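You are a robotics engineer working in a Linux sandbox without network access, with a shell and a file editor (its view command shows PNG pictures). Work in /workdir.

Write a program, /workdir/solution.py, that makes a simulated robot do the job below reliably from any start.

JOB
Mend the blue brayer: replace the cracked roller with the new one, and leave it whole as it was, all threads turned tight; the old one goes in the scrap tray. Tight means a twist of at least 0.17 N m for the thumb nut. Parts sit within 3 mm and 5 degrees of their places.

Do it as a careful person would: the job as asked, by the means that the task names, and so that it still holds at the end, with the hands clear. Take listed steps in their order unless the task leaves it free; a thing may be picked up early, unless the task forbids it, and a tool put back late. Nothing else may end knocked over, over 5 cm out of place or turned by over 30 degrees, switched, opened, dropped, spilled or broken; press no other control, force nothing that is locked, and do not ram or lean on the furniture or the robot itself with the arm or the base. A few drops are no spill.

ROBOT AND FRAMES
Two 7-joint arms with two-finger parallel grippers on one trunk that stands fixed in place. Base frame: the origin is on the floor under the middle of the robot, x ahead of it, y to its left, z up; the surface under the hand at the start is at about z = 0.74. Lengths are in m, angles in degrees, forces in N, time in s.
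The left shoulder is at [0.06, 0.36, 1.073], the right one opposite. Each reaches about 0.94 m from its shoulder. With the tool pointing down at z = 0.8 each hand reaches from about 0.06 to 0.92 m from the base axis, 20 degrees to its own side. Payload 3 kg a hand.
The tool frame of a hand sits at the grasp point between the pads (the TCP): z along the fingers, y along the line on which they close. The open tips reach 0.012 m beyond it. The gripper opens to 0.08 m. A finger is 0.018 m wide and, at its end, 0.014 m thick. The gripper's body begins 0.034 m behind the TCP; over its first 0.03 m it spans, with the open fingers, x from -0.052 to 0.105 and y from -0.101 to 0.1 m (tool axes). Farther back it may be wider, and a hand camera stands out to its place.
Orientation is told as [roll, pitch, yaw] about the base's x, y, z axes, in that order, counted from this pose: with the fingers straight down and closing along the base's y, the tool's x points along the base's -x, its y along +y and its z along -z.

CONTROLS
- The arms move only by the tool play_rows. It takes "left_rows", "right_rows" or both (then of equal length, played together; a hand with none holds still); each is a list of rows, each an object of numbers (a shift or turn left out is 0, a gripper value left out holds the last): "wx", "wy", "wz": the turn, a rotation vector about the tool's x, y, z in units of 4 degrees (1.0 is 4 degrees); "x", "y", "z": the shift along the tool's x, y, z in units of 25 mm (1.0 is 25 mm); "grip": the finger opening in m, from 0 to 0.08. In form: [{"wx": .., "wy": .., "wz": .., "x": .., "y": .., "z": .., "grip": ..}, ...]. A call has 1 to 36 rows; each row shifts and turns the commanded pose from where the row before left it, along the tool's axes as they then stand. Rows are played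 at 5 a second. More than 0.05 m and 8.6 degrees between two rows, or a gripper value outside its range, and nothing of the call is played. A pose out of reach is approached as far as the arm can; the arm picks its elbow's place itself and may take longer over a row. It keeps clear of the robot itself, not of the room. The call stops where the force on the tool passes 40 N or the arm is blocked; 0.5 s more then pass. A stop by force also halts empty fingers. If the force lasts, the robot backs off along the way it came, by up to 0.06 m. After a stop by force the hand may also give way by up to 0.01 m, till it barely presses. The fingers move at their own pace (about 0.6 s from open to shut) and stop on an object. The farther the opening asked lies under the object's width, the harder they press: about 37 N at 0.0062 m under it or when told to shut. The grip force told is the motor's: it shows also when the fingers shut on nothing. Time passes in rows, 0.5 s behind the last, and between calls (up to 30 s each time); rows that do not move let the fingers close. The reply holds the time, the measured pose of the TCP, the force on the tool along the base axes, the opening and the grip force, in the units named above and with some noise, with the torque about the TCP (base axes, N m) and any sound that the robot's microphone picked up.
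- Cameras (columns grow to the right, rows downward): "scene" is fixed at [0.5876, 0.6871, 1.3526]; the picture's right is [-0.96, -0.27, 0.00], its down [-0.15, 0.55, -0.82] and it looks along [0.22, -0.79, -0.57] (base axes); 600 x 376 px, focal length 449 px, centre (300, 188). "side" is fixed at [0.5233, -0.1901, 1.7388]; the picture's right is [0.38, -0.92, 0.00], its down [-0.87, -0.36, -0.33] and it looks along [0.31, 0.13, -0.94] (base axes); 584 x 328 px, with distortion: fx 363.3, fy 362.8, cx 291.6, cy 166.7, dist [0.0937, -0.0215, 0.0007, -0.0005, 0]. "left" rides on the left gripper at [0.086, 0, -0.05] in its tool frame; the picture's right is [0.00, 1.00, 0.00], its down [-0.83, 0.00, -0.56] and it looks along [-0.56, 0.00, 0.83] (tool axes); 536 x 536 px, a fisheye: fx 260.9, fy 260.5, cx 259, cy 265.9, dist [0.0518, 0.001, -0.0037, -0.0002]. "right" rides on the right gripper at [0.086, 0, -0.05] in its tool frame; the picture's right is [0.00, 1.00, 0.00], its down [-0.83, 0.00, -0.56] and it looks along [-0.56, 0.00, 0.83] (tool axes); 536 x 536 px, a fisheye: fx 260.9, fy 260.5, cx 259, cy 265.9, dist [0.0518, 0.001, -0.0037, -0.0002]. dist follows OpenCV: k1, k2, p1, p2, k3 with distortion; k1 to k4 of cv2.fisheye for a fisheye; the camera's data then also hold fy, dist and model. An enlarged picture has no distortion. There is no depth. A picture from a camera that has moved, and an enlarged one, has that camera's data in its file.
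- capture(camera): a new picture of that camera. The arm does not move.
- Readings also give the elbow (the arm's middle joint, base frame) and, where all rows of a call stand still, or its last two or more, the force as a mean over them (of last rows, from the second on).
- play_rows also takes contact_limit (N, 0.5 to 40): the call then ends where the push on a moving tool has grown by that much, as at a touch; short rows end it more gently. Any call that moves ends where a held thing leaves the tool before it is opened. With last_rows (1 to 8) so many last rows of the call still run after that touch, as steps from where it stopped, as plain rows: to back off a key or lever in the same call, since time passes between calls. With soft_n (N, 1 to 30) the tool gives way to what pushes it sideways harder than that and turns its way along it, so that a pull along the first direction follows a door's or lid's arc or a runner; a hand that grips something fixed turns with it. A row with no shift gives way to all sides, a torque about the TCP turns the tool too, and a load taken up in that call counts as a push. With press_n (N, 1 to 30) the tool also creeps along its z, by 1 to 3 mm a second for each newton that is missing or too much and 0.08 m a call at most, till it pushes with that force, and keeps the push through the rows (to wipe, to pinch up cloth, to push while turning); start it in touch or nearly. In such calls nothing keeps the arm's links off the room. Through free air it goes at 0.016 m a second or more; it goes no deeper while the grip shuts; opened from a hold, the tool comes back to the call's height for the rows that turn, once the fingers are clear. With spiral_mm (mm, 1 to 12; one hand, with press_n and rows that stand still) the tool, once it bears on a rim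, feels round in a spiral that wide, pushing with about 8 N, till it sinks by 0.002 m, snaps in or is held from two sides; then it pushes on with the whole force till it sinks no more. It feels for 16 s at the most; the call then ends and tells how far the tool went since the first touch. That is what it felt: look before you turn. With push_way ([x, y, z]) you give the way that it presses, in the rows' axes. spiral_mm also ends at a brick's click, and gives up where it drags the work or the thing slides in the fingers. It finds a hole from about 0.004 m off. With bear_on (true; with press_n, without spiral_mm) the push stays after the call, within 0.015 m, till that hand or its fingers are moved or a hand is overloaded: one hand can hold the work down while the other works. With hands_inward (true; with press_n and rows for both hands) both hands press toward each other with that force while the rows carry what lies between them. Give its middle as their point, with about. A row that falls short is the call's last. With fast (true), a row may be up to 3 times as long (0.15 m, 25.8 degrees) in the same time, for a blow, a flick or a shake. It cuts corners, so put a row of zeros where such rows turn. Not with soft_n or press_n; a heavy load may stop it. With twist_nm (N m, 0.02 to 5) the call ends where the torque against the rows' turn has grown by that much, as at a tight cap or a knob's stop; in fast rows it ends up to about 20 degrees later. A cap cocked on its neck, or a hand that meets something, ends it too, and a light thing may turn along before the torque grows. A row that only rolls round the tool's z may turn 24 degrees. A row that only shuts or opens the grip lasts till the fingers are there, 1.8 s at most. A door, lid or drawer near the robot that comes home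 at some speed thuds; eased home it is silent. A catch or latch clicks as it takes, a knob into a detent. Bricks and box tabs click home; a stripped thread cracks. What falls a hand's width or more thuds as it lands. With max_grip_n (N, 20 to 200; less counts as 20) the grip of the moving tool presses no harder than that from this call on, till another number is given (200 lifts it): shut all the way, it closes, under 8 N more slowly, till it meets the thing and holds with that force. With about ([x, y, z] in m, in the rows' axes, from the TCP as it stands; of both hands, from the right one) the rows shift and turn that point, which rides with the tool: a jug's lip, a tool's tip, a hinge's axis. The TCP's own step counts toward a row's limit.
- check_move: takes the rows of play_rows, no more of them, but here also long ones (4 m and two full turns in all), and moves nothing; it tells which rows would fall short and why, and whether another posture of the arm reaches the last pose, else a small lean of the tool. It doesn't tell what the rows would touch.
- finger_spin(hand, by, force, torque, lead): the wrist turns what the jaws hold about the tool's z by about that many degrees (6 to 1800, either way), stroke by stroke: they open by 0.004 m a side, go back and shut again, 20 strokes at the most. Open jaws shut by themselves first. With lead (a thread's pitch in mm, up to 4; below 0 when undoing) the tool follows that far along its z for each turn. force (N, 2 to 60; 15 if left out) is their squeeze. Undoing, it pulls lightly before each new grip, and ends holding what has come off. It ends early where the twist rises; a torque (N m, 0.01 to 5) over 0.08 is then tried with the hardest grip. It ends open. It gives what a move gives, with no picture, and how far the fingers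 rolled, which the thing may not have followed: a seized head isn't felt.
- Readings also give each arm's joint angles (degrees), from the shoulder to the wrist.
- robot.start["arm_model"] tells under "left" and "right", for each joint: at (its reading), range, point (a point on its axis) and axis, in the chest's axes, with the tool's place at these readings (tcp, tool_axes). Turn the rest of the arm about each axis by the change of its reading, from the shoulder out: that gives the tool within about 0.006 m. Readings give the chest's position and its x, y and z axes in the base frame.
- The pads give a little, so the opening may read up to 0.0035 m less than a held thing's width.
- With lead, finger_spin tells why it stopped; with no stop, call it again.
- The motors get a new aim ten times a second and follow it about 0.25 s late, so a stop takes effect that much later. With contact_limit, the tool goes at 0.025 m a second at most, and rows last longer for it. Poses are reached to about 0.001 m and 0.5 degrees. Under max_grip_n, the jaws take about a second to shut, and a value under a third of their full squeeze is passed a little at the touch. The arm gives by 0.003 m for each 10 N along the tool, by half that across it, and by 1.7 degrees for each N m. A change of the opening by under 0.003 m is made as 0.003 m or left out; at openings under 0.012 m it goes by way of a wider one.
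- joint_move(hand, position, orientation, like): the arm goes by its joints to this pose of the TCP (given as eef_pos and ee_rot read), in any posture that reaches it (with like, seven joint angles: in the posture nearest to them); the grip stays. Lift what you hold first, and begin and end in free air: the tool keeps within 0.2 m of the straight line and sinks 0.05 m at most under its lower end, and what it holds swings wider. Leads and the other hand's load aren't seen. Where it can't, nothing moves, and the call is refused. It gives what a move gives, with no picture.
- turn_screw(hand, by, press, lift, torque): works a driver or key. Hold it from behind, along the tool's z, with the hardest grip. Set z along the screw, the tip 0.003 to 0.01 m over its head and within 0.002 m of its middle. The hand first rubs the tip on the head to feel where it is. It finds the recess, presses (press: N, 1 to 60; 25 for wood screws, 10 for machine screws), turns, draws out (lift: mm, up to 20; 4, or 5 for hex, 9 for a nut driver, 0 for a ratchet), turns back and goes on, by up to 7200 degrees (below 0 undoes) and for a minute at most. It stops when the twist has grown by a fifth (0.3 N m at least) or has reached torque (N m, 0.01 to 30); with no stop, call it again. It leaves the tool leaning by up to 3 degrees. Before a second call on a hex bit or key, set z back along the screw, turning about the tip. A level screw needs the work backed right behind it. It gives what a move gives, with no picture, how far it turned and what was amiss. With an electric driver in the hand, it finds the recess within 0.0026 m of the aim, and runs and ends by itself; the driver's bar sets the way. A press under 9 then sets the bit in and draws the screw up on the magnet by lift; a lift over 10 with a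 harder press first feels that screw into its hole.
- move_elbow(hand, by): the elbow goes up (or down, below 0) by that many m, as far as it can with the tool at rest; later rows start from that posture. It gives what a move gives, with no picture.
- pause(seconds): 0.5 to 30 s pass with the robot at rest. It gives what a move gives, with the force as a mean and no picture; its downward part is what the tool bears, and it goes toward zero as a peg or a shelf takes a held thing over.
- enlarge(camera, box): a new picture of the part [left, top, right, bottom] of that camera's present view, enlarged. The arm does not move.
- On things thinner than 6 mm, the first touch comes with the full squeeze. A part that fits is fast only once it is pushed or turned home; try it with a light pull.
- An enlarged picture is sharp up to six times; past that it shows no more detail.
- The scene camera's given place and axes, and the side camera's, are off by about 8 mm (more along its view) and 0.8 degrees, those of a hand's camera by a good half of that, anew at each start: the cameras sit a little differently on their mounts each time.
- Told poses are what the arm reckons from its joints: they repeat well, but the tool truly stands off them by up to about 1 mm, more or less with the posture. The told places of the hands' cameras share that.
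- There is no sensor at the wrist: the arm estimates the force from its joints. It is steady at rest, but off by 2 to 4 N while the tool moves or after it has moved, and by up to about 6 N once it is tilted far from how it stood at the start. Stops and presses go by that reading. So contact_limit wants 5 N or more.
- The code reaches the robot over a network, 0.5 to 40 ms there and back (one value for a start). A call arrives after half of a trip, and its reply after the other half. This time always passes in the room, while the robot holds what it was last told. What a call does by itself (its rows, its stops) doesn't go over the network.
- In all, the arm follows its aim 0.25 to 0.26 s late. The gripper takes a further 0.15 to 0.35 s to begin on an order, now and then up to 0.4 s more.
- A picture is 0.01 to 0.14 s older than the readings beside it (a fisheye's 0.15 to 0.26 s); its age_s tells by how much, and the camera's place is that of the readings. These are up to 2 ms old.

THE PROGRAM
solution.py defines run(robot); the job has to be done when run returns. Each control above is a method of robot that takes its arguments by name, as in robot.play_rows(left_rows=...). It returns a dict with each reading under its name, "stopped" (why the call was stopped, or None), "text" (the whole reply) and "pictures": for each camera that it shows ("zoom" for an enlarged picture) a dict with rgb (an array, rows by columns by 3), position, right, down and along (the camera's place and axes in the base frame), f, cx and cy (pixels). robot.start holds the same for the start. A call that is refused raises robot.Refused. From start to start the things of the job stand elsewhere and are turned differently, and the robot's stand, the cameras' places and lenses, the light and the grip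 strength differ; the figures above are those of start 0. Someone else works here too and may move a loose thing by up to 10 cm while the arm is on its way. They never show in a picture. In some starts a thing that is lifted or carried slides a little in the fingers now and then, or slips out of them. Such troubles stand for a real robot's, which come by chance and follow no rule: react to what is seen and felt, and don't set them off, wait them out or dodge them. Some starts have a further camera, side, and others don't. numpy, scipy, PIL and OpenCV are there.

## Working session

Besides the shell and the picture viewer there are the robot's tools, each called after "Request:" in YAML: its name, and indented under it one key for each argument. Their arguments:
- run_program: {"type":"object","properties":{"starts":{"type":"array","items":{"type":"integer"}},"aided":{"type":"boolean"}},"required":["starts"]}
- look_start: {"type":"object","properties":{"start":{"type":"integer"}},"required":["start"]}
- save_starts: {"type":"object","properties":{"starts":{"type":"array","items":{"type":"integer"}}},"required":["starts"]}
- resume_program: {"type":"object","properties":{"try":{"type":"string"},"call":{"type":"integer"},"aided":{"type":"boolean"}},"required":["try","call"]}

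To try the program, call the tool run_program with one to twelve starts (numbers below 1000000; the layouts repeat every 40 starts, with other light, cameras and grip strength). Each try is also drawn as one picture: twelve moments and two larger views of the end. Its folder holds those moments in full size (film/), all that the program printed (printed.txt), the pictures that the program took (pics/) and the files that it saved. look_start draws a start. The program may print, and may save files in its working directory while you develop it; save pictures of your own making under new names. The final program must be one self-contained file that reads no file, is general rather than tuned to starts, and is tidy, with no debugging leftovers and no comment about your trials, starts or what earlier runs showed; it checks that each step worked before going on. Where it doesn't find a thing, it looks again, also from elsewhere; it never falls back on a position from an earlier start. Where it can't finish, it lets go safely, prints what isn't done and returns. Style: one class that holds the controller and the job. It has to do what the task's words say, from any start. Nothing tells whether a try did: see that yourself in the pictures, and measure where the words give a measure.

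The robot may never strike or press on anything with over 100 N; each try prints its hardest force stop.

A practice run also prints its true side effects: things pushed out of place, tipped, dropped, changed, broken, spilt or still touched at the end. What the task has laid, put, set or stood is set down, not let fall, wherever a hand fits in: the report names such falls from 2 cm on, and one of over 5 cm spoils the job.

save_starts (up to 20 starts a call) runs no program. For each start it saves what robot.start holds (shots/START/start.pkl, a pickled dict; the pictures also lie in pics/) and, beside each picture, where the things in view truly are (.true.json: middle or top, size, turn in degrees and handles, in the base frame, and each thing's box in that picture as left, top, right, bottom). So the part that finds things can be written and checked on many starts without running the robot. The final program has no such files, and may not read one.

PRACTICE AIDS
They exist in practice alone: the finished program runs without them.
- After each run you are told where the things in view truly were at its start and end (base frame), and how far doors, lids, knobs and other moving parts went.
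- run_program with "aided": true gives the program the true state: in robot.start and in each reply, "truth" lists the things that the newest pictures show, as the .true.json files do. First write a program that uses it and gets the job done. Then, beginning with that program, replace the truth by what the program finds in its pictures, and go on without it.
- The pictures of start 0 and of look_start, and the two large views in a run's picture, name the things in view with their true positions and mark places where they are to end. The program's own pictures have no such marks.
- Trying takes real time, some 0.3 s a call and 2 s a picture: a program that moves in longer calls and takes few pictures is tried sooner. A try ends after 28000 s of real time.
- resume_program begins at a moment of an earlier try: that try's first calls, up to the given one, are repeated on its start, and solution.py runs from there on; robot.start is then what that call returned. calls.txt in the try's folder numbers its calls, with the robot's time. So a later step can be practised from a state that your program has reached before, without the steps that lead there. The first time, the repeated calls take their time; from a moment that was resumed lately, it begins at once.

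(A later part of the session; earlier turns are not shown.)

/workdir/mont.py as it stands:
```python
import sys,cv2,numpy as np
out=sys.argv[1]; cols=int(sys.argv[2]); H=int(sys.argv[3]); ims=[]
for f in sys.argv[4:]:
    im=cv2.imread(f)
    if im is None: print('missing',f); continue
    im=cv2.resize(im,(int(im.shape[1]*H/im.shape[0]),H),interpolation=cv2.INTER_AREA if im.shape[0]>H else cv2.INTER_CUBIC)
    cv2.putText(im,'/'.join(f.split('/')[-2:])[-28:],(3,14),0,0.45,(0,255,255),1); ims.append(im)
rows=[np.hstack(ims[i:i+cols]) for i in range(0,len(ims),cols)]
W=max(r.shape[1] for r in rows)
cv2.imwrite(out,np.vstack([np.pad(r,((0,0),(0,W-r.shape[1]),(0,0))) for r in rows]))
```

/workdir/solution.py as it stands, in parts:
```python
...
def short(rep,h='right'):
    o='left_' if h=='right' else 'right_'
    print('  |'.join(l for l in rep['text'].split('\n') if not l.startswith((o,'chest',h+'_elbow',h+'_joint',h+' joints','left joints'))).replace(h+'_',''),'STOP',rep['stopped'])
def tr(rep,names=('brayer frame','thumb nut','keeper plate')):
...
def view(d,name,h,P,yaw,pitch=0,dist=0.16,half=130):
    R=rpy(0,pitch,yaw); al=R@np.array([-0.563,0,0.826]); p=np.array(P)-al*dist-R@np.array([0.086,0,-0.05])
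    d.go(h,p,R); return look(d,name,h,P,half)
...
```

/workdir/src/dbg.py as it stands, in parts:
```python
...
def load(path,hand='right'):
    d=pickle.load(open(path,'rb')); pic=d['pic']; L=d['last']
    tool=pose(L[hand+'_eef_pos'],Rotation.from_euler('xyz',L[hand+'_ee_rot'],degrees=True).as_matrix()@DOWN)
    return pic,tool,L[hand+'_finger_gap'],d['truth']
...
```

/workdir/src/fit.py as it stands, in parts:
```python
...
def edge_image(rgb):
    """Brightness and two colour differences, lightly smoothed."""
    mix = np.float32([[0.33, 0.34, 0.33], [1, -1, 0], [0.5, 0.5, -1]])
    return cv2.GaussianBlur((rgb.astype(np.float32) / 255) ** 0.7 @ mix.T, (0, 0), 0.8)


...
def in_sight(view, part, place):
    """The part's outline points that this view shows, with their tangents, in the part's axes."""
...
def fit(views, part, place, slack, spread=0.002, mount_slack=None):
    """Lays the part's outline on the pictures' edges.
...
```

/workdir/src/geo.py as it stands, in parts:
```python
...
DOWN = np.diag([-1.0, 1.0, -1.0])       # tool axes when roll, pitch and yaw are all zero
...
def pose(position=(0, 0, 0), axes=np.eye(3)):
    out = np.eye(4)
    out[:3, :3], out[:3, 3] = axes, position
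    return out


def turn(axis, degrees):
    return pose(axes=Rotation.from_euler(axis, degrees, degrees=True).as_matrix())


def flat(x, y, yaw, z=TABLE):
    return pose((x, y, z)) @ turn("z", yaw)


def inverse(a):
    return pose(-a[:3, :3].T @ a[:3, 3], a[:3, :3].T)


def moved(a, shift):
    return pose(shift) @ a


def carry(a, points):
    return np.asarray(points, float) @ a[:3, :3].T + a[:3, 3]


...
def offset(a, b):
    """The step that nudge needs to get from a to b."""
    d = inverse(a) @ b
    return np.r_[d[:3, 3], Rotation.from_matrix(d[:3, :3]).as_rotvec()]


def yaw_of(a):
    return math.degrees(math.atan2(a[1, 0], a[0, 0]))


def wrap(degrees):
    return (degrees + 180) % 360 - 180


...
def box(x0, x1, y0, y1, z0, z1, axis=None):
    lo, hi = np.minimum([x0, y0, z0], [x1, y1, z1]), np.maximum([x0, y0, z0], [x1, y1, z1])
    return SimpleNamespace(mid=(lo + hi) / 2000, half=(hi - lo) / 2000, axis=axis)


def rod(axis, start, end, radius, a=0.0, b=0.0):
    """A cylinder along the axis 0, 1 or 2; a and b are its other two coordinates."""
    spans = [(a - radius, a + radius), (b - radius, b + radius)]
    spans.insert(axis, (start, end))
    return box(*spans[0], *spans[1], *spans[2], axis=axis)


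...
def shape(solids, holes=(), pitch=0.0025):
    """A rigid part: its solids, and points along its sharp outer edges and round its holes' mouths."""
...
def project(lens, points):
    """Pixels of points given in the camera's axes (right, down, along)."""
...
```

View /workdir/view/m2.png

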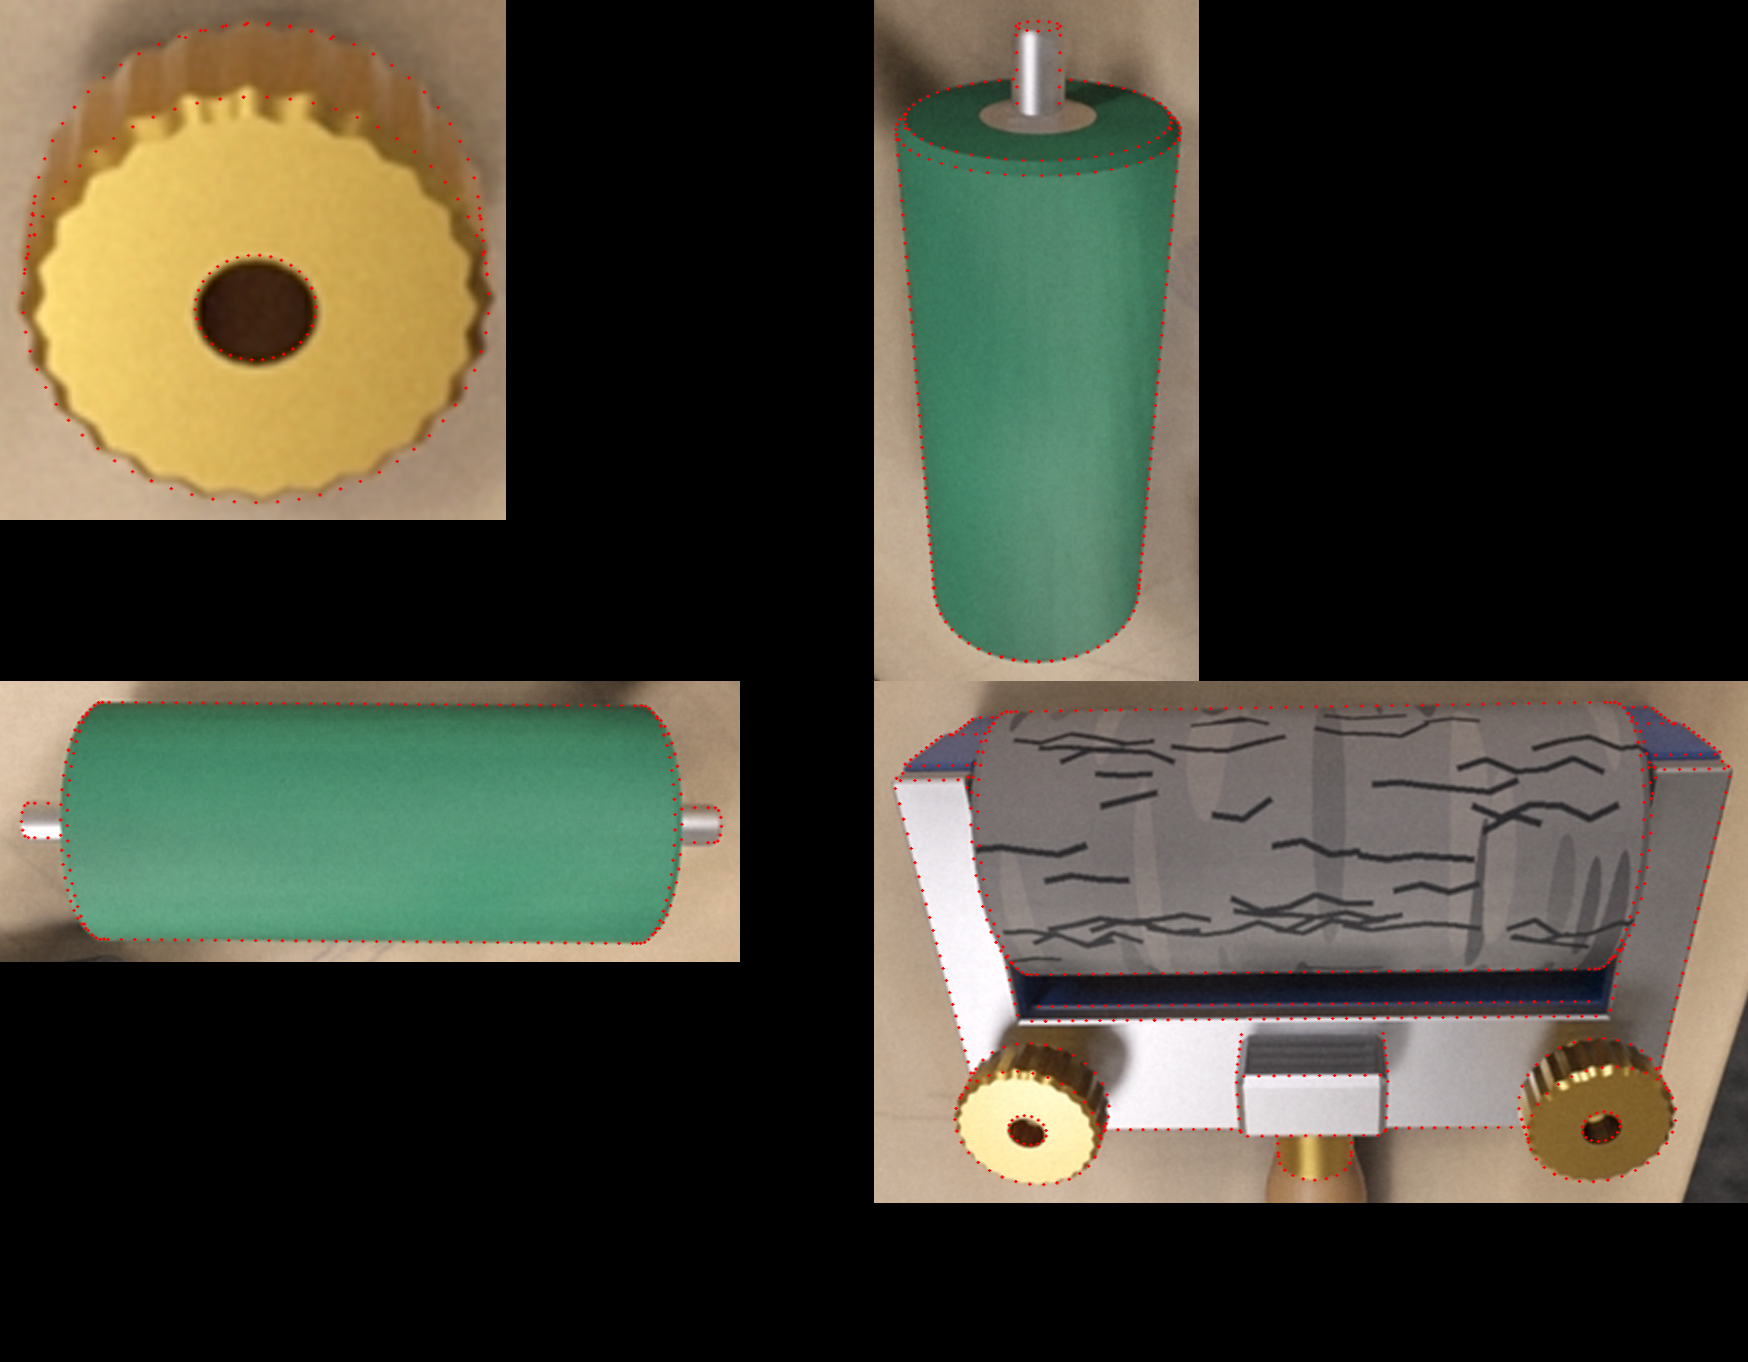

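```bash
cd /workdir
python3 - <<'EOF'
import pickle,numpy as np
st=pickle.load(open('shots/0/start.pkl','rb'))
print(st.keys())
for h in('left','right'):
    m=st['arm_model'][h]
    print(h,m if not isinstance(m,dict) else '')
    if isinstance(m,dict):
        for k,v in m.items(): print('  ',k,v)
for s in range(40):
    st=pickle.load(open(f'shots/{s}/start.pkl','rb')); print(s,st['left_eef_pos'],st['right_eef_pos'],st['left_ee_rot'],st['right_ee_rot'],st['chest position'],list(st['pictures']))
EOF
```

```text
dict_keys(['stopped', 'text', 'time_s', 'left_eef_pos', 'left_ee_rot', 'left_contact_force', 'left_ft_torque', 'left_finger_gap', 'left_gripper_force', 'left_joint angles', 'left_elbow', 'right_eef_pos', 'right_ee_rot', 'right_contact_force', 'right_ft_torque', 'right_finger_gap', 'right_gripper_force', 'right_joint angles', 'right_elbow', 'chest position', 'chest axes', 'pictures', 'arm_model'])
left 
   at [17.52, 7.11, 3.13, 117.71, -0.46, 55.17, 20.88]
   range [[-164.0, 164.0], [-99.0, 99.0], [-164.0, 164.0], [6.0, 174.0], [-164.0, 164.0], [-33.0, 179.0], [-209.0, 119.0]]
   point [[0.06, 0.36, 0.0], [0.06, 0.36, 0.0], [0.0973, 0.3482, 0.3136], [0.1739, 0.3193, 0.3034], [0.5127, 0.1908, 0.1519], [0.5127, 0.1908, 0.1519], [0.595, 0.1594, 0.0449]]
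   axis [[0.0, 0.0, -1.0], [0.301, 0.9536, 0.0], [-0.118, 0.0373, -0.9923], [0.3521, 0.9359, -0.0068], [-0.7671, 0.2927, 0.5709], [0.3564, 0.9343, -0.0002], [-0.0003, 0.0004, 1.0]]
   slides [False, False, False, False, False, False, False]
   tcp [0.595, 0.1593, -0.0551]
   tool_axes [[-1.0, 0.0, -0.0003], [0.0, 1.0, -0.0004], [0.0003, -0.0004, -1.0]]
right 
   at [4.31, 6.35, 1.99, 122.61, -0.31, 51.03, 6.45]
   range [[-164.0, 164.0], [-99.0, 99.0], [-164.0, 164.0], [6.0, 174.0], [-164.0, 164.0], [-33.0, 179.0], [-209.0, 119.0]]
   point [[0.06, -0.36, 0.0], [0.06, -0.36, 0.0], [0.0948, -0.3574, 0.3141], [0.1763, -0.3484, 0.305], [0.5246, -0.3093, 0.1277], [0.5246, -0.3093, 0.1277], [0.6121, -0.2994, 0.0207]]
   axis [[0.0, 0.0, 1.0], [-0.0751, 0.9972, 0.0], [0.1102, 0.0083, 0.9939], [-0.1094, 0.994, 0.0038], [0.7727, 0.0875, -0.6287], [-0.1128, 0.9936, -0.0004], [0.0003, -0.0003, -1.0]]
   slides [False, False, False, False, False, False, False]
   tcp [0.6121, -0.2995, -0.0793]
   tool_axes [[-1.0, -0.0005, -0.0003], [-0.0005, 1.0, -0.0003], [0.0003, -0.0003, -1.0]]
0 [0.5953, 0.1594, 1.0178] [0.6122, -0.2995, 0.9937] [0.0, 0.0, 0.0] [0.0, 0.0, 0.0] [-0.0, -0.0, 1.0731] ['scene', 'right', 'left', 'side']
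1 [0.49, 0.3106, 1.0445] [0.5608, -0.0941, 1.0132] [0.0, 0.0, 0.0] [-0.1, -0.2, -0.3] [0.0001, 0.0, 1.0732] ['scene', 'right', 'left', 'side']
2 [0.5147, 0.1576, 1.0607] [0.5758, -0.3517, 1.0324] [0.0, 0.0, 0.1] [0.0, 0.0, 0.0] [0.0001, 0.0001, 1.0727] ['scene', 'right', 'left', 'side']
3 [0.4871, 0.1734, 0.9943] [0.4718, -0.2844, 1.0888] [0.0, 0.0, 0.1] [0.0, 0.0, 0.1] [-0.0001, -0.0, 1.0729] ['scene', 'right', 'left', 'side']
4 [0.5561, 0.1657, 1.0821] [0.5213, -0.4112, 1.054] [0.0, 0.0, 0.0] [0.0, 0.0, 0.2] [-0.0, -0.0001, 1.073] ['scene', 'right', 'left', 'side']
5 [0.6225, 0.2222, 1.069] [0.5159, -0.2576, 1.0775] [0.0, 0.0, 0.0] [0.0, 0.0, -0.1] [-0.0001, -0.0001, 1.0731] ['scene', 'right', 'left', 'side']
6 [0.5699, 0.1104, 1.0156] [0.4706, -0.275, 1.0086] [-0.1, -0.1, 0.0] [0.1, 0.0, -0.1] [0.0001, -0.0, 1.073] ['scene', 'right', 'left', 'side']
7 [0.5121, 0.2173, 1.0827] [0.5579, -0.2192, 1.01] [0.0, 0.0, 0.1] [0.0, 0.0, 0.0] [-0.0, -0.0001, 1.073] ['scene', 'right', 'left', 'side']
8 [0.5402, 0.2207, 1.0316] [0.5433, -0.2313, 1.0901] [0.0, 0.2, 0.0] [0.0, 0.0, -0.1] [-0.0, -0.0001, 1.073] ['scene', 'right', 'left', 'side']
9 [0.5076, 0.1385, 1.0774] [0.4423, -0.3628, 1.0927] [0.0, -0.1, -0.1] [0.1, 0.0, 0.0] [-0.0, -0.0001, 1.073] ['scene', 'right', 'left', 'side']
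10 [0.5566, 0.2112, 1.0182] [0.5698, -0.2928, 1.0525] [0.0, 0.0, 0.1] [0.0, -0.1, 0.1] [0.0001, 0.0001, 1.0731] ['scene', 'right', 'left', 'side']
11 [0.6146, 0.2096, 1.0135] [0.594, -0.2681, 1.0753] [0.0, 0.0, 0.1] [0.0, 0.0, 0.0] [0.0, -0.0003, 1.0731] ['scene', 'right', 'left', 'side']
12 [0.5744, 0.2369, 1.0155] [0.5062, -0.2306, 1.038] [-0.1, 0.0, 0.3] [0.0, 0.0, 0.1] [-0.0002, 0.0001, 1.073] ['scene', 'right', 'left', 'side']
13 [0.4851, 0.1947, 0.9975] [0.4945, -0.2339, 1.0698] [0.0, 0.0, 0.0] [0.1, 0.1, -0.1] [-0.0002, 0.0001, 1.0731] ['scene', 'right', 'left', 'side']
14 [0.5831, 0.2761, 1.0281] [0.5537, -0.2784, 1.0234] [0.0, 0.0, 0.0] [0.0, 0.0, 0.0] [-0.0, -0.0001, 1.073] ['scene', 'right', 'left', 'side']
15 [0.4942, 0.1936, 1.0034] [0.5015, -0.1677, 1.0454] [0.0, 0.0, -0.1] [0.0, 0.0, 0.0] [0.0001, 0.0, 1.0729] ['scene', 'right', 'left', 'side']
16 [0.6098, 0.2967, 1.0753] [0.6173, -0.2325, 1.0035] [0.0, 0.0, 0.0] [0.0, 0.0, 0.0] [0.0001, 0.0001, 1.0729] ['scene', 'right', 'left', 'side']
17 [0.5303, 0.2099, 1.0876] [0.6195, -0.2489, 1.0858] [0.0, 0.0, 0.1] [0.0, 0.0, 0.1] [0.0001, 0.0, 1.0729] ['scene', 'right', 'left', 'side']
18 [0.6287, 0.1896, 1.0365] [0.461, -0.2424, 1.0415] [-0.1, 0.0, 0.1] [0.0, 0.0, 0.1] [0.0001, -0.0001, 1.073] ['scene', 'right', 'left', 'side']
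19 [0.5763, 0.1968, 1.0001] [0.6136, -0.2135, 1.0719] [0.0, 0.0, 0.0] [0.0, 0.0, -0.1] [0.0001, -0.0, 1.073] ['scene', 'right', 'left', 'side']
20 [0.5898, 0.1409, 1.061] [0.5038, -0.3257, 1.0171] [0.0, 0.0, 0.0] [0.0, 0.0, 0.1] [-0.0001, -0.0, 1.0731] ['scene', 'right', 'left', 'side']
21 [0.4759, 0.3436, 1.0318] [0.6329, -0.1993, 1.0172] [0.0, 0.0, 0.0] [0.0, 0.0, 0.0] [0.0, 0.0, 1.073] ['scene', 'right', 'left', 'side']
22 [0.5602, 0.2142, 1.0196] [0.6123, -0.2121, 1.037] [0.0, 0.0, -0.1] [0.0, 0.0, 0.0] [0.0001, -0.0001, 1.0729] ['scene', 'right', 'left', 'side']
23 [0.6586, 0.1301, 1.0759] [0.461, -0.2316, 0.9983] [0.0, 0.0, 0.0] [0.0, 0.1, 0.0] [-0.0001, -0.0, 1.0731] ['scene', 'right', 'left', 'side']
24 [0.5395, 0.1347, 1.0196] [0.4584, -0.2589, 1.0842] [0.0, 0.0, 0.0] [0.0, 0.0, 0.0] [-0.0001, 0.0, 1.0731] ['scene', 'right', 'left', 'side']
25 [0.6504, 0.1409, 1.0957] [0.4579, -0.292, 1.0414] [0.0, 0.0, 0.1] [0.0, 0.1, 0.0] [0.0, -0.0001, 1.0729] ['scene', 'right', 'left', 'side']
26 [0.632, 0.1398, 1.0407] [0.5478, -0.3817, 1.0163] [0.0, 0.0, 0.0] [0.0, -0.1, 0.1] [-0.0002, 0.0, 1.073] ['scene', 'right', 'left', 'side']
27 [0.4881, 0.1992, 1.0032] [0.5213, -0.2045, 1.0334] [0.0, 0.1, -0.1] [0.0, 0.0, 0.0] [0.0001, -0.0, 1.073] ['scene', 'right', 'left', 'side']
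28 [0.5538, 0.2018, 1.0692] [0.5332, -0.2573, 1.0777] [0.0, 0.0, 0.0] [0.0, 0.0, -0.1] [0.0, -0.0001, 1.073] ['scene', 'right', 'left', 'side']
29 [0.5181, 0.2791, 1.1006] [0.5654, -0.1521, 0.9962] [0.0, 0.0, 0.0] [0.0, 0.0, 0.0] [0.0001, -0.0001, 1.0732] ['scene', 'right', 'left', 'side']
30 [0.5609, 0.1908, 1.0464] [0.575, -0.2729, 1.0776] [0.0, 0.0, 0.0] [0.1, -0.1, -0.1] [-0.0001, -0.0001, 1.0729] ['scene', 'right', 'left', 'side']
31 [0.671, 0.1019, 1.0881] [0.4161, -0.3552, 1.0642] [0.0, 0.0, 0.0] [0.0, 0.1, 0.0] [-0.0002, 0.0001, 1.073] ['scene', 'right', 'left', 'side']
32 [0.5616, 0.1852, 1.0653] [0.5995, -0.2909, 1.0626] [0.0, -0.1, 0.0] [0.0, 0.1, 0.1] [0.0001, -0.0, 1.0729] ['scene', 'right', 'left', 'side']
33 [0.5093, 0.123, 1.0261] [0.4759, -0.2629, 1.0305] [0.0, 0.0, 0.1] [0.1, -0.1, 0.0] [-0.0, -0.0001, 1.0731] ['scene', 'right', 'left', 'side']
34 [0.6263, 0.2976, 1.0067] [0.6575, -0.2375, 1.0154] [0.0, 0.0, 0.0] [0.0, 0.0, 0.1] [0.0001, 0.0002, 1.0729] ['scene', 'right', 'left', 'side']
35 [0.5836, 0.1971, 1.0816] [0.5859, -0.2192, 1.0845] [0.0, 0.0, 0.1] [0.0, 0.0, 0.0] [-0.0002, 0.0, 1.073] ['scene', 'right', 'left', 'side']
36 [0.6675, 0.1991, 1.0097] [0.4503, -0.2661, 1.0628] [0.0, -0.1, 0.0] [0.0, 0.0, 0.0] [-0.0, -0.0001, 1.0729] ['scene', 'right', 'left', 'side']
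37 [0.6277, 0.2849, 1.101] [0.5135, -0.1646, 1.044] [0.0, 0.0, 0.1] [0.0, 0.1, 0.0] [0.0, -0.0, 1.073] ['scene', 'right', 'left', 'side']
38 [0.5582, 0.2402, 1.0635] [0.5019, -0.2087, 1.0157] [0.0, 0.0, 0.0] [0.1, 0.0, 0.0] [-0.0, 0.0002, 1.073] ['scene', 'right', 'left', 'side']
39 [0.5959, 0.2296, 1.0974] [0.4925, -0.1744, 1.0172] [0.0, 0.0, 0.0] [0.0, 0.0, 0.0] [0.0002, 0.0001, 1.0731] ['scene', 'right', 'left', 'side']
```

```bash
cd /workdir/src && cat > parts.py <<'EOF'
from geo import *


def pair(x0, x1, *rest):
    return [box(x0, x1, *rest), box(-x0, -x1, *rest)]


def shifted(solids, place):
    return [SimpleNamespace(mid=s.mid + place[:3, 3], half=s.half, axis=s.axis) for s in solids]


FRAME_SOLIDS = [box(-65, 65, -12.6, 12.6, 22, 36), *pair(53.3, 65, -37.4, -12.6, 17, 36),
                *pair(53.3, 65, -46.3, -37.4, 17, 27), *pair(53.3, 65, -57.5, -46.3, 17, 36),
                *pair(53.5, 64.7, -56.5, -45, 0, 17), *pair(53.5, 64.7, 0.3, 11, 0, 22),
                rod(2, 36, 51.8, 3, -50), rod(2, 36, 51.8, 3, 50), rod(1, 12.6, 30.7, 8, 0, 27.4)]
ROLLER_SOLIDS = [rod(0, -49.5, 49.5, 21.9), rod(0, -51, 51, 20.5), rod(0, -64, 64, 3.4)]
KEEPER_SOLIDS = [box(-64.8, 64.8, -12.7, 12.4, 0, 5.1), *pair(53.3, 64.8, -56.7, -12.7, 0, 5.1),
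                 box(-12.9, 12.9, -10.4, 2.6, 5.1, 19.7)]
NUT_SOLIDS = [rod(2, 7, 15.9, 12.4), rod(2, 0, 7, 9.4)]
ROLLER_SEAT = pose((0, -0.042, 0.031))
KEEPER_SEAT = pose((0, 0, 0.036))
NUT_SEATS = [pose((-0.05, 0, 0.041)), pose((0.05, 0, 0.041))]
FRAME = shape(FRAME_SOLIDS)
ROLLER = shape(ROLLER_SOLIDS)
KEEPER = shape(KEEPER_SOLIDS, [rod(2, 0, 5.1, 3.4, -50), rod(2, 0, 5.1, 3.4, 50)])
NUT = shape(NUT_SOLIDS, [rod(2, 0, 15.9, 3.2)], pitch=0.0012)
OPEN = shape(FRAME_SOLIDS + shifted(ROLLER_SOLIDS, ROLLER_SEAT))
CLOSED = shape(OPEN.solids + shifted(KEEPER_SOLIDS, KEEPER_SEAT))
WHOLE = shape(CLOSED.solids + shifted(NUT_SOLIDS, NUT_SEATS[0]) + shifted(NUT_SOLIDS, NUT_SEATS[1]),
              [rod(2, 56.8, 56.9, 3.2, -50), rod(2, 56.8, 56.9, 3.2, 50)])


def gripper(gap):
    g = gap * 500
    s = [box(-21, 21, -102, 102, -110, -33), box(-53, -29, -18, 18, -83, -45)]
    for k in (-1, 1):
        s += [box(-10, 10, k * (g - 1), k * (g + 16), -12, 13), box(-11, 11, k * (g + 4), k * (g + 28), -34, -10)]
    return s
EOF
cat > xctl.py <<'EOF'
from fit import *
from parts import *
import pickle
SHOULDER={'left':np.array([.06,.36,1.073]),'right':np.array([.06,-.36,1.073])}
MOUNT=pose((0.086,0,-0.0512),np.array([[0,-0.8274,-0.5617],[1,0,0],[0,-0.5617,0.8274]]))
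np.set_printoptions(suppress=True,precision=2,linewidth=200)
def show(p): return '%s rpy %s'%(np.round(p[:3,3]*1000,2),np.round(Rotation.from_matrix(p[:3,:3]).as_euler('xyz',degrees=True),2))
def upright(position,yaw): return pose(position)@turn('z',yaw)@pose(axes=DOWN)
def lean_and_yaw(hand,tool):
    up=-tool[:3,2]; axis=np.cross([0,0,1],up); s=np.linalg.norm(axis)
    lean=axis*math.atan2(s,up[2])/max(s,1e-9)
    yaw=yaw_of(Rotation.from_rotvec(-lean).as_matrix()@tool[:3,:3]@DOWN)
    d=tool[:3,3]-SHOULDER[hand]; mid=math.degrees(math.atan2(d[1],d[0]))+(45 if hand=='right' else -45)
    return lean,mid+wrap(yaw-mid)
def line(hand,a,b,step=0.04,swing=8.0):
    (l0,y0),(l1,y1)=lean_and_yaw(hand,a),lean_and_yaw(hand,b)
    n=max(1,math.ceil(max(np.linalg.norm(b[:3,3]-a[:3,3])/step,(abs(y1-y0)+np.degrees(np.linalg.norm(l1-l0)))/swing)))
    return [pose(a[:3,3]+t*(b[:3,3]-a[:3,3]),Rotation.from_rotvec(l0+t*(l1-l0)).as_matrix())@upright((0,0,0),y0+t*(y1-y0)) for t in np.arange(1,n+1)/n]
def row(a,b):
    s=offset(a,b); return dict(zip(('x','y','z','wx','wy','wz'),map(float,np.r_[s[:3]/0.025,np.degrees(s[3:])/4])))
class X:
    def __init__(s,robot,holding=()):
        s.r=robot; s.last=robot.start; s.holding=set(holding); s.corr={'left':np.eye(4),'right':np.eye(4)}; s.lens={}; s.n=0
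    def tool(s,h): return pose(s.last[h+'_eef_pos'],Rotation.from_euler('xyz',s.last[h+'_ee_rot'],degrees=True).as_matrix()@DOWN)
    def note(s,rep): s.last={**s.last,**rep}; return rep
    def play(s,h,rows,**kw):
        a={h+'_rows':rows}
        for o in s.holding-{h}: a[o+'_rows']=[{}]*len(rows)
        rep=s.note(s.r.play_rows(**a,**kw))
        extra=[l for l in rep['text'].split('\n') if l.split(':')[0].split('_')[0] not in('left','right','time','chest position','chest axes','left joints','right joints')]
        if rep['stopped'] or extra: print('   !',rep['stopped'],extra)
        return rep
    def move(s,h,*goals,step=0.04,swing=8.0,grip=None,**kw):
        path=[s.tool(h)]
        for g in goals: path+=line(h,path[-1],g,step,swing)
        rows=[row(a,b) for a,b in zip(path,path[1:])]
        if grip is not None: rows[0]['grip']=grip
        for i in range(0,len(rows),36):
            rep=s.play(h,rows[i:i+36],**kw)
            if rep['stopped']: break
        t=s.tool(h)
        print('move',h,t[:3,3]*1000,'err',(t[:3,3]-goals[-1][:3,3])*1000,np.degrees(offset(goals[-1],t)[3:]),'F',rep[h+'_contact_force'],'T',rep[h+'_ft_torque'],'gap',rep[h+'_finger_gap'],'t',rep['time_s'])
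        return rep
    def grip(s,h,g,**kw):
        rep=s.play(h,[{'grip':g}],**kw); print('grip',g,'->',rep[h+'_finger_gap'],rep[h+'_gripper_force'],rep[h+'_contact_force']); return rep
    def look(s,h,points,name=None,screens=()):
        if h not in s.lens: s.lens[h]=s.note(s.r.capture(camera=h))['pictures'][h]
        s.play(h,[{}])
        px=project(s.lens[h],carry(inverse(s.tool(h)@MOUNT),points)); mid=(px.min(0)+px.max(0))/2; half=min(max((px.max(0)-px.min(0)).max()/2+22,50),220)
        mid=np.clip(mid,half,535-half)
        rep=s.note(s.r.enlarge(camera=h,box=[int(v) for v in (*(mid-half),*(mid+half))])); pic=rep['pictures']['zoom']
        s.n+=1; name='%02d_%s'%(s.n,name)
        pickle.dump(dict(pic=pic,last={k:v for k,v in s.last.items() if k not in('pictures','arm_model')},truth=rep.get('truth')),open(name+'.pkl','wb'))
        return SimpleNamespace(name=name,lens=pic,rgb=pic['rgb'],image=edge_image(pic['rgb']),camera=pose(pic['position'],np.c_[pic['right'],pic['down'],pic['along']])@s.corr[h],
                               screens=[(gripper(s.last[h+'_finger_gap']),s.tool(h)),*screens],tool=s.tool(h))
    def draw(s,view,*items):
        im=cv2.resize(view.rgb[...,::-1],None,fx=2,fy=2,interpolation=cv2.INTER_CUBIC).copy()
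        for part,place in items:
            p,t=in_sight(view,part,place)
            for q in project(view.lens,carry(inverse(view.camera)@place,p)): cv2.circle(im,tuple(np.round(((q+0.5)*2-0.5)*16).astype(int)),16,(0,0,255),-1,cv2.LINE_AA,4)
        cv2.imwrite(view.name+'.jpg',im)
    def truth(s,*names):
        print('      truth',[(t['name'][:7],t['centre'],t['yaw'],t['tilt']) for t in s.last.get('truth',[]) if t['name'].startswith(names)])
    def over(s,h,P,yaw,dist=0.16):
        t=upright((0,0,0),yaw); cam=t@MOUNT; s.move(h,moved(t,np.array(P)-cam[:3,2]*dist-cam[:3,3]))
FLAT=[.003,.003,1e-5,1e-5,1e-5,.03]
EOF
cat > build.py <<'EOF'
import sys,re
out=[]
for f in sys.argv[1:]:
    s=open('/workdir/src/'+f).read()
    s=re.sub(r'^from (geo|fit|parts|xctl|find|plan) import \*\n','',s,flags=re.M)
    out.append(s.strip('\n'))
open('/workdir/solution.py','w').write('\n\n\n'.join(out)+'\n')
EOF
cat > x17.py <<'EOF'
def run(robot):
    s=X(robot,['left']); h='right'
    s.note(robot.pause(seconds=0.5))
    F=flat(.6248,-.1444,1.7)
    s.move(h,moved(s.tool(h),(0,0,0.02)))
    vs=[]
    for yaw in (20,90,160):
        s.over(h,carry(F,(0,-.02,.03)),yaw); vs.append(s.look(h,carry(F,FRAME.points),'cal'))
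    for spread in(.006,.002):
        F,sc,c=fit(vs,FRAME,F,FLAT,spread,[.005]*3+[.01]*3)
        for v in vs: v.camera=v.camera@c
        s.corr[h]=s.corr[h]@c
        print('frame',show(F),sc,'corr',show(s.corr[h]))
    s.truth('bray')
    # new roller
    N=flat(.775,-.205,48.6,.7617)
    s.move(h,upright(N[:3,3]+(0,0,.07),48.6),grip=0.07)
    v=s.look(h,carry(N,ROLLER.points),'new'); N,sc,_=fit([v],ROLLER,N,[.003,.003,1e-5,1e-5,1e-5,.03],.003); s.draw(v,(ROLLER,N)); print('new',show(N),sc)
    G=N@upright((0,0,.006),0)
    s.move(h,moved(G,(0,0,.02)),G,step=.015); s.grip(h,0)
    grasp=inverse(s.tool(h))@N
    s.move(h,moved(G,(0,0,.06)),step=.02)
    seat=F@ROLLER_SEAT@turn('x',25)
    s.move(h,moved(seat,(0,0,.06))@inverse(grasp))
    s.move(h,moved(seat,(0,0,.03))@inverse(grasp),step=.015)
    for i in range(2):
        held=s.tool(h)@grasp
        v=s.look(h,np.r_[carry(F,FRAME.points),carry(held,ROLLER.points)],'ins')
        held,sc,_=fit([v],ROLLER,held,[.003,.001,.003,1e-5,.05,.02],.002); grasp=inverse(v.tool)@held
        v.screens.append((ROLLER.solids,held))
        F2,sc2,_=fit([v],FRAME,F,[.002,.002,1e-4,1e-5,1e-5,.005],.002); v.screens.pop(); s.draw(v,(ROLLER,held),(FRAME,F2))
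        print('grasp',show(grasp),sc,'frame',show(F2),sc2,'rel',show(inverse(F2@ROLLER_SEAT)@held))
        seat=F2@ROLLER_SEAT@turn('x',25)
        s.move(h,moved(seat,(0,0,.022))@inverse(grasp),step=.01)
    s.move(h,moved(seat,(0,0,-.001))@inverse(grasp),step=.003,contact_limit=6)
    print('rel',show(inverse(seat)@s.tool(h)@grasp))
    v=s.look(h,carry(F,FRAME.points),'in'); s.draw(v); s.truth('bray','new')
    s.grip(h,0.050); s.truth('bray','new')
    t=s.tool(h); s.move(h,t@pose((0,0,-.03)),step=.01)
    s.move(h,upright(t[:3,3]+(0,-.02,.08),0))
    s.over(h,carry(F,(0,-.02,.03)),92); v=s.look(h,carry(F,OPEN.points),'open')
    F,sc,_=fit([v],OPEN,F,FLAT); r,sc2,_=fit([v],ROLLER,F@ROLLER_SEAT,[.003,.003,.003,1e-5,.05,.05]); s.draw(v,(OPEN,F)); print('open',show(F),sc,'roller',show(inverse(F)@r),sc2); s.truth('bray','new')
    # keeper
    K=flat(.6208,-.4603,.5); LUG=upright((0,-.004,.0205),90)
    s.move(h,moved(K@LUG,(0,0,.10)),grip=.04); s.move(h,moved(K@LUG,(0,0,.05)))
    v=s.look(h,carry(K,KEEPER.points),'keeper'); K,sc,_=fit([v],KEEPER,K,FLAT); s.draw(v,(KEEPER,K)); print('keeper',show(K),sc)
    s.move(h,moved(K@LUG,(0,0,.01)),K@LUG,step=.015); s.grip(h,0); grasp=inverse(s.tool(h))@K
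    s.move(h,moved(K@LUG,(0,0,.075)),step=.02)
    seat=F@KEEPER_SEAT
    s.move(h,moved(seat,(0,0,.04))@inverse(grasp)); s.move(h,moved(seat,(0,0,.02))@inverse(grasp),step=.01)
    for i in range(3):
        held=s.tool(h)@grasp
        v=s.look(h,np.r_[carry(F,OPEN.points),carry(held,KEEPER.points)],'kins')
        held,sc,_=fit([v],KEEPER,held,[.001,.002,.001,.03,.005,.005],.001); grasp=inverse(v.tool)@held
        v.screens.append((KEEPER.solids,held))
        F2,sc2,_=fit([v],OPEN,F,[.002,.002,1e-4,1e-5,1e-5,.01],.001); s.draw(v,(OPEN,F2)); 
        print('grasp',show(grasp),sc,'frame',show(F2),sc2,'rel',show(inverse(F2@KEEPER_SEAT)@held))
        seat=F2@KEEPER_SEAT
        s.move(h,moved(seat,(0,0,.018))@inverse(grasp),step=.01)
    s.move(h,moved(seat,(0,0,-.001))@inverse(grasp),step=.002,contact_limit=6)
    print('rel',show(inverse(seat)@s.tool(h)@grasp))
    v=s.look(h,carry(F,FRAME.points),'kin'); s.draw(v); s.truth('bray','keep')
EOF
python3 build.py geo.py fit.py parts.py xctl.py x17.py && python3 -c "import ast;ast.parse(open('/workdir/solution.py').read())"
```

```text
(no output)
```

Request:
resume_program:
  try: "runs/013_start6"
  call: 187
  aided: true

```text
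start 6: the program ran to its end; ended at 409 s after 56 calls; force stops 0; side effects: br frame is still touched; picture: runs/017_start6/film.png
truly, at the start (base frame, m): brayer frame middle [0.619, -0.106, 0.766], turned 1.0 degrees; new roller middle [0.775, -0.205, 0.762], turned -131.0 degrees; keeper plate middle [0.621, -0.17, 0.786], turned 1.0 degrees; thumb nut middle [0.57, -0.149, 0.789], turned 1.0 degrees; thumb nut middle [0.67, -0.147, 0.789], turned 1.0 degrees; cracked roller middle [0.621, -0.19, 0.77], turned 1.0 degrees; scrap top [0.71, 0.2, 0.744], turned -87.0 degrees; scrap tray middle [0.71, 0.2, 0.755], turned -87.0 degrees; roller cradle middle [0.71, -0.34, 0.758], turned 0.0 degrees
truly, at the end (base frame, m): brayer frame middle [0.622, -0.101, 0.766], turned 3.0 degrees; new roller middle [0.627, -0.185, 0.77], turned -177.0 degrees; keeper plate middle [0.611, -0.576, 0.75], turned 7.0 degrees; thumb nut middle [0.57, -0.29, 0.748], turned -163.0 degrees; thumb nut middle [0.569, -0.339, 0.748], turned 165.0 degrees; cracked roller middle [0.789, -0.079, 0.762], turned 60.0 degrees; scrap top [0.71, 0.2, 0.744], turned -87.0 degrees; roller cradle middle [0.71, -0.34, 0.758], turned 0.0 degrees; scrap tray middle [0.71, 0.2, 0.755], turned -87.0 degrees; leaflet middle [0.985, -0.052, 0.873], turned -95.0 degrees
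2] F [-0.2, -0.7, 0.2] T [0.05, 0.04, 0.02] gap 0.0 t 401.0
   ! None ["left joints allow a turn about the tool's z of: [180.0, -220.0]", "right joints allow a turn about the tool's z of: [200.0, -170.0]"]
grasp [-6.98  1.2  20.64] rpy [-179.8     0.15  -90.17] 0.2602594494819641 frame [ 624.75 -143.77  740.02] rpy [-0.   -0.    2.58] 0.8029341697692871 rel [-1.29  3.59 19.09] rpy [0.6  0.05 0.19]
   ! None ["left joints allow a turn about the tool's z of: [180.0, -220.0]", "right joints allow a turn about the tool's z of: [200.0, -170.0]"]
move right [ 625.6 -150.7  815.2] err [-0.7  -0.08  0.51] [ 0.05 -0.1  -0.19] F [0.5, -0.5, 0.9] T [-0.04, 0.17, -0.04] gap 0.0 t 402.7
   ! None ["left joints allow a turn about the tool's z of: [180.0, -220.0]", "right joints allow a turn about the tool's z of: [200.0, -170.0]"]
grasp [-4.99  1.78 21.11] rpy [179.46   0.15 -90.09] 0.25757792592048645 frame [ 624.75 -143.92  740.01] rpy [-0.   -0.    2.63] 0.8072959184646606 rel [-1.28 -1.86 18.17] rpy [-0.64 -0.05  0.06]
   ! None ["left joints allow a turn about the tool's z of: [180.0, -220.0]", "right joints allow a turn about the tool's z of: [200.0, -170.0]"]
move right [ 627.6 -149.3  815.1] err [ 0.78 -0.28  0.03] [-0.05  0.14 -0.06] F [0.6, -0.6, 0.4] T [-0.02, 0.17, -0.16] gap 0.0 t 404.3
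   ! None ["left joints allow a turn about the tool's z of: [180.0, -220.0]", "right joints allow a turn about the tool's z of: [200.0, -170.0]"]
grasp [-5.2   1.83 21.83] rpy [-179.12    0.17  -90.09] 0.2498966008424759 frame [ 624.78 -143.68  740.02] rpy [-0.   -0.    2.65] 0.789319634437561 rel [ 0.56 -0.39 17.29] rpy [1.28 0.03 0.04]
   ! None ["left joints allow a turn about the tool's z of: [180.0, -220.0]", "right joints allow a turn about the tool's z of: [200.0, -170.0]"]
move right [ 627.4 -148.9  815.9] err [ 0.51 -0.45 -0.02] [ 0.17 -0.28  0.06] F [0.2, -1.0, 0.3] T [0.02, 0.14, -0.1] gap 0.0 t 405.9
   ! None ["left joints allow a turn about the tool's z of: [180.0, -220.0]", "right joints allow a turn about the tool's z of: [190.0, -170.0]"]
move right [ 627.  -147.8  796.6] err [ 0.11  0.65 -0.32] [-0.43 -0.18 -0.04] F [0.1, 0.0, 2.7] T [0.04, 0.07, -0.03] gap 0.0 t 408.4
rel [-0.03  0.71 -1.29] rpy [0.18 0.43 0.04]
   ! None ["left joints allow a turn about the tool's z of: [180.0, -220.0]", "right joints allow a turn about the tool's z of: [190.0, -170.0]"]
      truth [('brayer ', [0.622, -0.101, 0.766], 3.0, 0), ('keeper ', [0.611, -0.576, 0.75], 7.0, 0)]
```

```bash
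cd /workdir && grep -v "joints allow" runs/017_start6/printed.txt | cut -c1-220; ls runs/017_start6; python3 mont.py view/m1.png 3 600 runs/017_start6/0[4-9]*.jpg
```

```text
move right [ 689.8 -347.   882.8] err [-0.2  0.   0.4] [0. 0. 0.] F [0.0, 0.7, 0.8] T [-0.04, -0.07, 0.02] gap 0.0598 t 352.6
move right [ 622.6 -165.6  851.2] err [0.85 0.12 0.02] [ 0.1  0.1 -0.1] F [0.5, 0.5, 1.8] T [-0.04, 0.01, 0.05] gap 0.0598 t 355.1
move right [ 624.6 -167.8  850.9] err [-0.79  0.46 -0.28] [ 0.1 -0.1  0.1] F [0.6, -0.7, 1.5] T [0.0, 0.09, 0.15] gap 0.0598 t 358.4
move right [ 629.1 -165.3  851.2] err [0.07 0.42 0.02] [-0.3  0.2 -0.2] F [-0.8, 0.3, 0.8] T [-0.11, 0.01, 0.16] gap 0.0598 t 362.4
frame [ 624.91 -144.08  740.  ] rpy [-0.    0.    2.71] 0.7858020067214966 corr [ 0.74  1.44 -0.41] rpy [ 0.21 -0.55 -0.2 ]
frame [ 624.92 -144.08  740.  ] rpy [-0.    0.    2.69] 0.7763742208480835 corr [ 0.9   1.5  -0.41] rpy [ 0.23 -0.6  -0.21]
      truth [('brayer ', [0.622, -0.101, 0.766], 3.0, 0)]
move right [ 775.4 -205.2  831.3] err [ 0.4 -0.2 -0.4] [-0.1  0.1  0. ] F [1.2, -0.4, 1.8] T [-0.04, 0.2, 0.06] gap 0.07 t 366.9
new [ 775.13 -205.23  761.7 ] rpy [-0.  -0.  48.7] 0.7682747840881348
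move right [ 775.5 -204.6  767.4] err [ 0.37  0.63 -0.3 ] [-0.1  0.1 -0. ] F [0.1, 0.7, 2.2] T [-0.11, -0.04, -0.13] gap 0.07 t 369.3
grip 0 -> 0.0429 42.3 [-0.8, 0.0, 2.7]
move right [ 774.7 -205.8  826.8] err [-0.43 -0.57 -0.9 ] [-0.1  0.2 -0. ] F [2.0, -0.1, -1.5] T [0.08, 0.21, -0.01] gap 0.0429 t 372.3
move right [ 628.  -188.8  836.5] err [ 0.43 -0.44  0.09] [-0.3  -0.32 -0.01] F [2.9, -1.5, -0.1] T [0.08, 0.17, 0.13] gap 0.0429 t 374.7
move right [ 626.7 -187.6  806. ] err [-0.87  0.76 -0.41] [-0.2  -0.28 -0.1 ] F [0.8, 0.2, -2.5] T [-0.14, 0.04, -0.01] gap 0.0429 t 375.8
grasp [0.99 0.58 5.22] rpy [ 179.9     0.02 -179.95] 0.7802992463111877 frame [ 624.6  -144.08  740.01] rpy [-0.    0.    2.88] 0.6883094906806946 rel [-0.86  1.08 30.72] rpy [25.2  -0.2  -0.23]
move right [ 628.1 -189.7  797.1] err [ 0.26 -0.98 -0.38] [ 0.2   0.39 -0.12] F [0.8, -0.2, -1.3] T [-0.17, 0.06, 0.03] gap 0.0429 t 377.4
grasp [0.78 0.73 5.14] rpy [-180.      0.03 -179.97] 0.7675889730453491 frame [ 624.81 -143.85  740.04] rpy [-0.    0.    2.84] 0.6878941655158997 rel [ 0.11 -0.83 22.01] rpy [24.8   0.29  0.32]
move right [ 627.8 -187.9  797.8] err [-0.01  0.69  0.41] [-0.4  -0.18  0.11] F [0.1, -0.5, -2.0] T [-0.14, 0.17, 0.02] gap 0.0429 t 379.0
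move right [ 628.4 -188.4  782.7] err [0.59 0.19 8.31] [ 0.4  -0.27  0.07] F [1.7, -0.8, 0.2] T [-0.17, 0.08, 0.12] gap 0.0429 t 381.1
rel [0.62 3.2  6.55] rpy [-0.4  -0.27 -0.07]
      truth [('brayer ', [0.622, -0.101, 0.766], 3.0, 0), ('new rol', [0.628, -0.185, 0.777], -177.0, 24)]
grip 0.05 -> 0.0497 0.1 [2.5, -2.1, 1.0]
      truth [('brayer ', [0.622, -0.101, 0.766], 3.0, 0), ('new rol', [0.627, -0.185, 0.77], -177.0, 22)]
move right [ 628.2 -201.3  809.6] err [-0.08 -0.48 -0.3 ] [0.   0.09 0.04] F [2.1, -1.3, 0.0] T [0.09, 0.22, 0.27] gap 0.0497 t 384.4
move right [ 627.9 -208.9  862.6] err [ 0.3 -0.5  0. ] [-0.1 -0.2 -0.4] F [1.1, -0.7, 0.5] T [0.24, 0.19, -0.03] gap 0.0497 t 385.9
move right [ 626.4 -167.3  851. ] err [ 0.41  0.62 -0.18] [-0.1  0.  -0. ] F [-0.1, -1.3, 0.5] T [0.0, 0.04, 0.0] gap 0.0497 t 388.9
open [ 624.89 -143.65  740.  ] rpy [-0.   -0.    2.66] 0.6804339289665222 roller [ -0.32 -42.07  31.9 ] rpy [ 0.   -0.11 -0.1 ] 0.7551074028015137
      truth [('brayer ', [0.622, -0.101, 0.766], 3.0, 0), ('new rol', [0.627, -0.185, 0.77], -177.0, 22)]
move right [ 621.  -464.5  859.6] err [ 0.17 -0.2  -0.9 ] [ 0.1 -0.3 -0.2] F [0.3, -0.2, 2.4] T [-0.11, 0.13, -0.01] gap 0.0398 t 391.9
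move right [ 621.3 -464.7  810.8] err [ 0.47 -0.4   0.3 ] [ 0.1  0.3 -0. ] F [0.4, 0.7, 2.1] T [-0.21, 0.13, 0.04] gap 0.0398 t 392.9
keeper [ 620.91 -460.52  740.  ] rpy [-0.   -0.    0.77] 0.016235146671533585
move right [ 621.  -464.5  760.3] err [ 0.04  0.02 -0.2 ] [-0.1  -0.2   0.27] F [0.5, -1.2, 0.8] T [-0.01, 0.02, 0.02] gap 0.0398 t 395.0
grip 0 -> 0.0 32.9 [0.6, -1.2, 0.7]
move right [ 620.1 -464.3  836.2] err [-0.86  0.22  0.7 ] [ 0.1   0.3  -0.23] F [1.8, 1.2, 0.5] T [-0.07, 0.14, -0.05] gap 0.0 t 397.7
move right [ 627.2 -148.1  836.8] err [ 2.18 -0.48  0.6 ] [0.  0.2 0.5] F [2.0, -1.8, -0.6] T [0.24, 0.26, 0.06] gap 0.0 t 399.9
move right [ 624.9 -147.2  815.6] err [-0.12  0.42 -0.6 ] [-0.  -0.2 -0.2] F [-0.2, -0.7, 0.2] T [0.05, 0.04, 0.02] gap 0.0 t 401.0
grasp [-6.98  1.2  20.64] rpy [-179.8     0.15  -90.17] 0.2602594494819641 frame [ 624.75 -143.77  740.02] rpy [-0.   -0.    2.58] 0.8029341697692871 rel [-1.29  3.59 19.09] rpy [0.6  0.05 0.19]
move right [ 625.6 -150.7  815.2] err [-0.7  -0.08  0.51] [ 0.05 -0.1  -0.19] F [0.5, -0.5, 0.9] T [-0.04, 0.17, -0.04] gap 0.0 t 402.7
grasp [-4.99  1.78 21.11] rpy [179.46   0.15 -90.09] 0.25757792592048645 frame [ 624.75 -143.92  740.01] rpy [-0.   -0.    2.63] 0.8072959184646606 rel [-1.28 -1.86 18.17] rpy [-0.64 -0.05  0.06]
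move right [ 627.6 -149.3  815.1] err [ 0.78 -0.28  0.03] [-0.05  0.14 -0.06] F [0.6, -0.6, 0.4] T [-0.02, 0.17, -0.16] gap 0.0 t 404.3
grasp [-5.2   1.83 21.83] rpy [-179.12    0.17  -90.09] 0.2498966008424759 frame [ 624.78 -143.68  740.02] rpy [-0.   -0.    2.65] 0.789319634437561 rel [ 0.56 -0.39 17.29] rpy [1.28 0.03 0.04]
move right [ 627.4 -148.9  815.9] err [ 0.51 -0.45 -0.02] [ 0.17 -0.28  0.06] F [0.2, -1.0, 0.3] T [0.02, 0.14, -0.1] gap 0.0 t 405.9
move right [ 627.  -147.8  796.6] err [ 0.11  0.65 -0.32] [-0.43 -0.18 -0.04] F [0.1, 0.0, 2.7] T [0.04, 0.07, -0.03] gap 0.0 t 408.4
rel [-0.03  0.71 -1.29] rpy [0.18 0.43 0.04]
      truth [('brayer ', [0.622, -0.101, 0.766], 3.0, 0), ('keeper ', [0.611, -0.576, 0.75], 7.0, 0)]
01_cal.pkl
02_cal.pkl
03_cal.pkl
04_new.jpg
04_new.pkl
05_ins.jpg
05_ins.pkl
06_ins.jpg
06_ins.pkl
07_in.jpg
07_in.pkl
08_open.jpg
08_open.pkl
09_keeper.jpg
09_keeper.pkl
10_kins.jpg
10_kins.pkl
11_kins.jpg
11_kins.pkl
12_kins.jpg
12_kins.pkl
13_kin.jpg
13_kin.pkl
calls.txt
film
film.png
pics
printed.txt
solution.py
```

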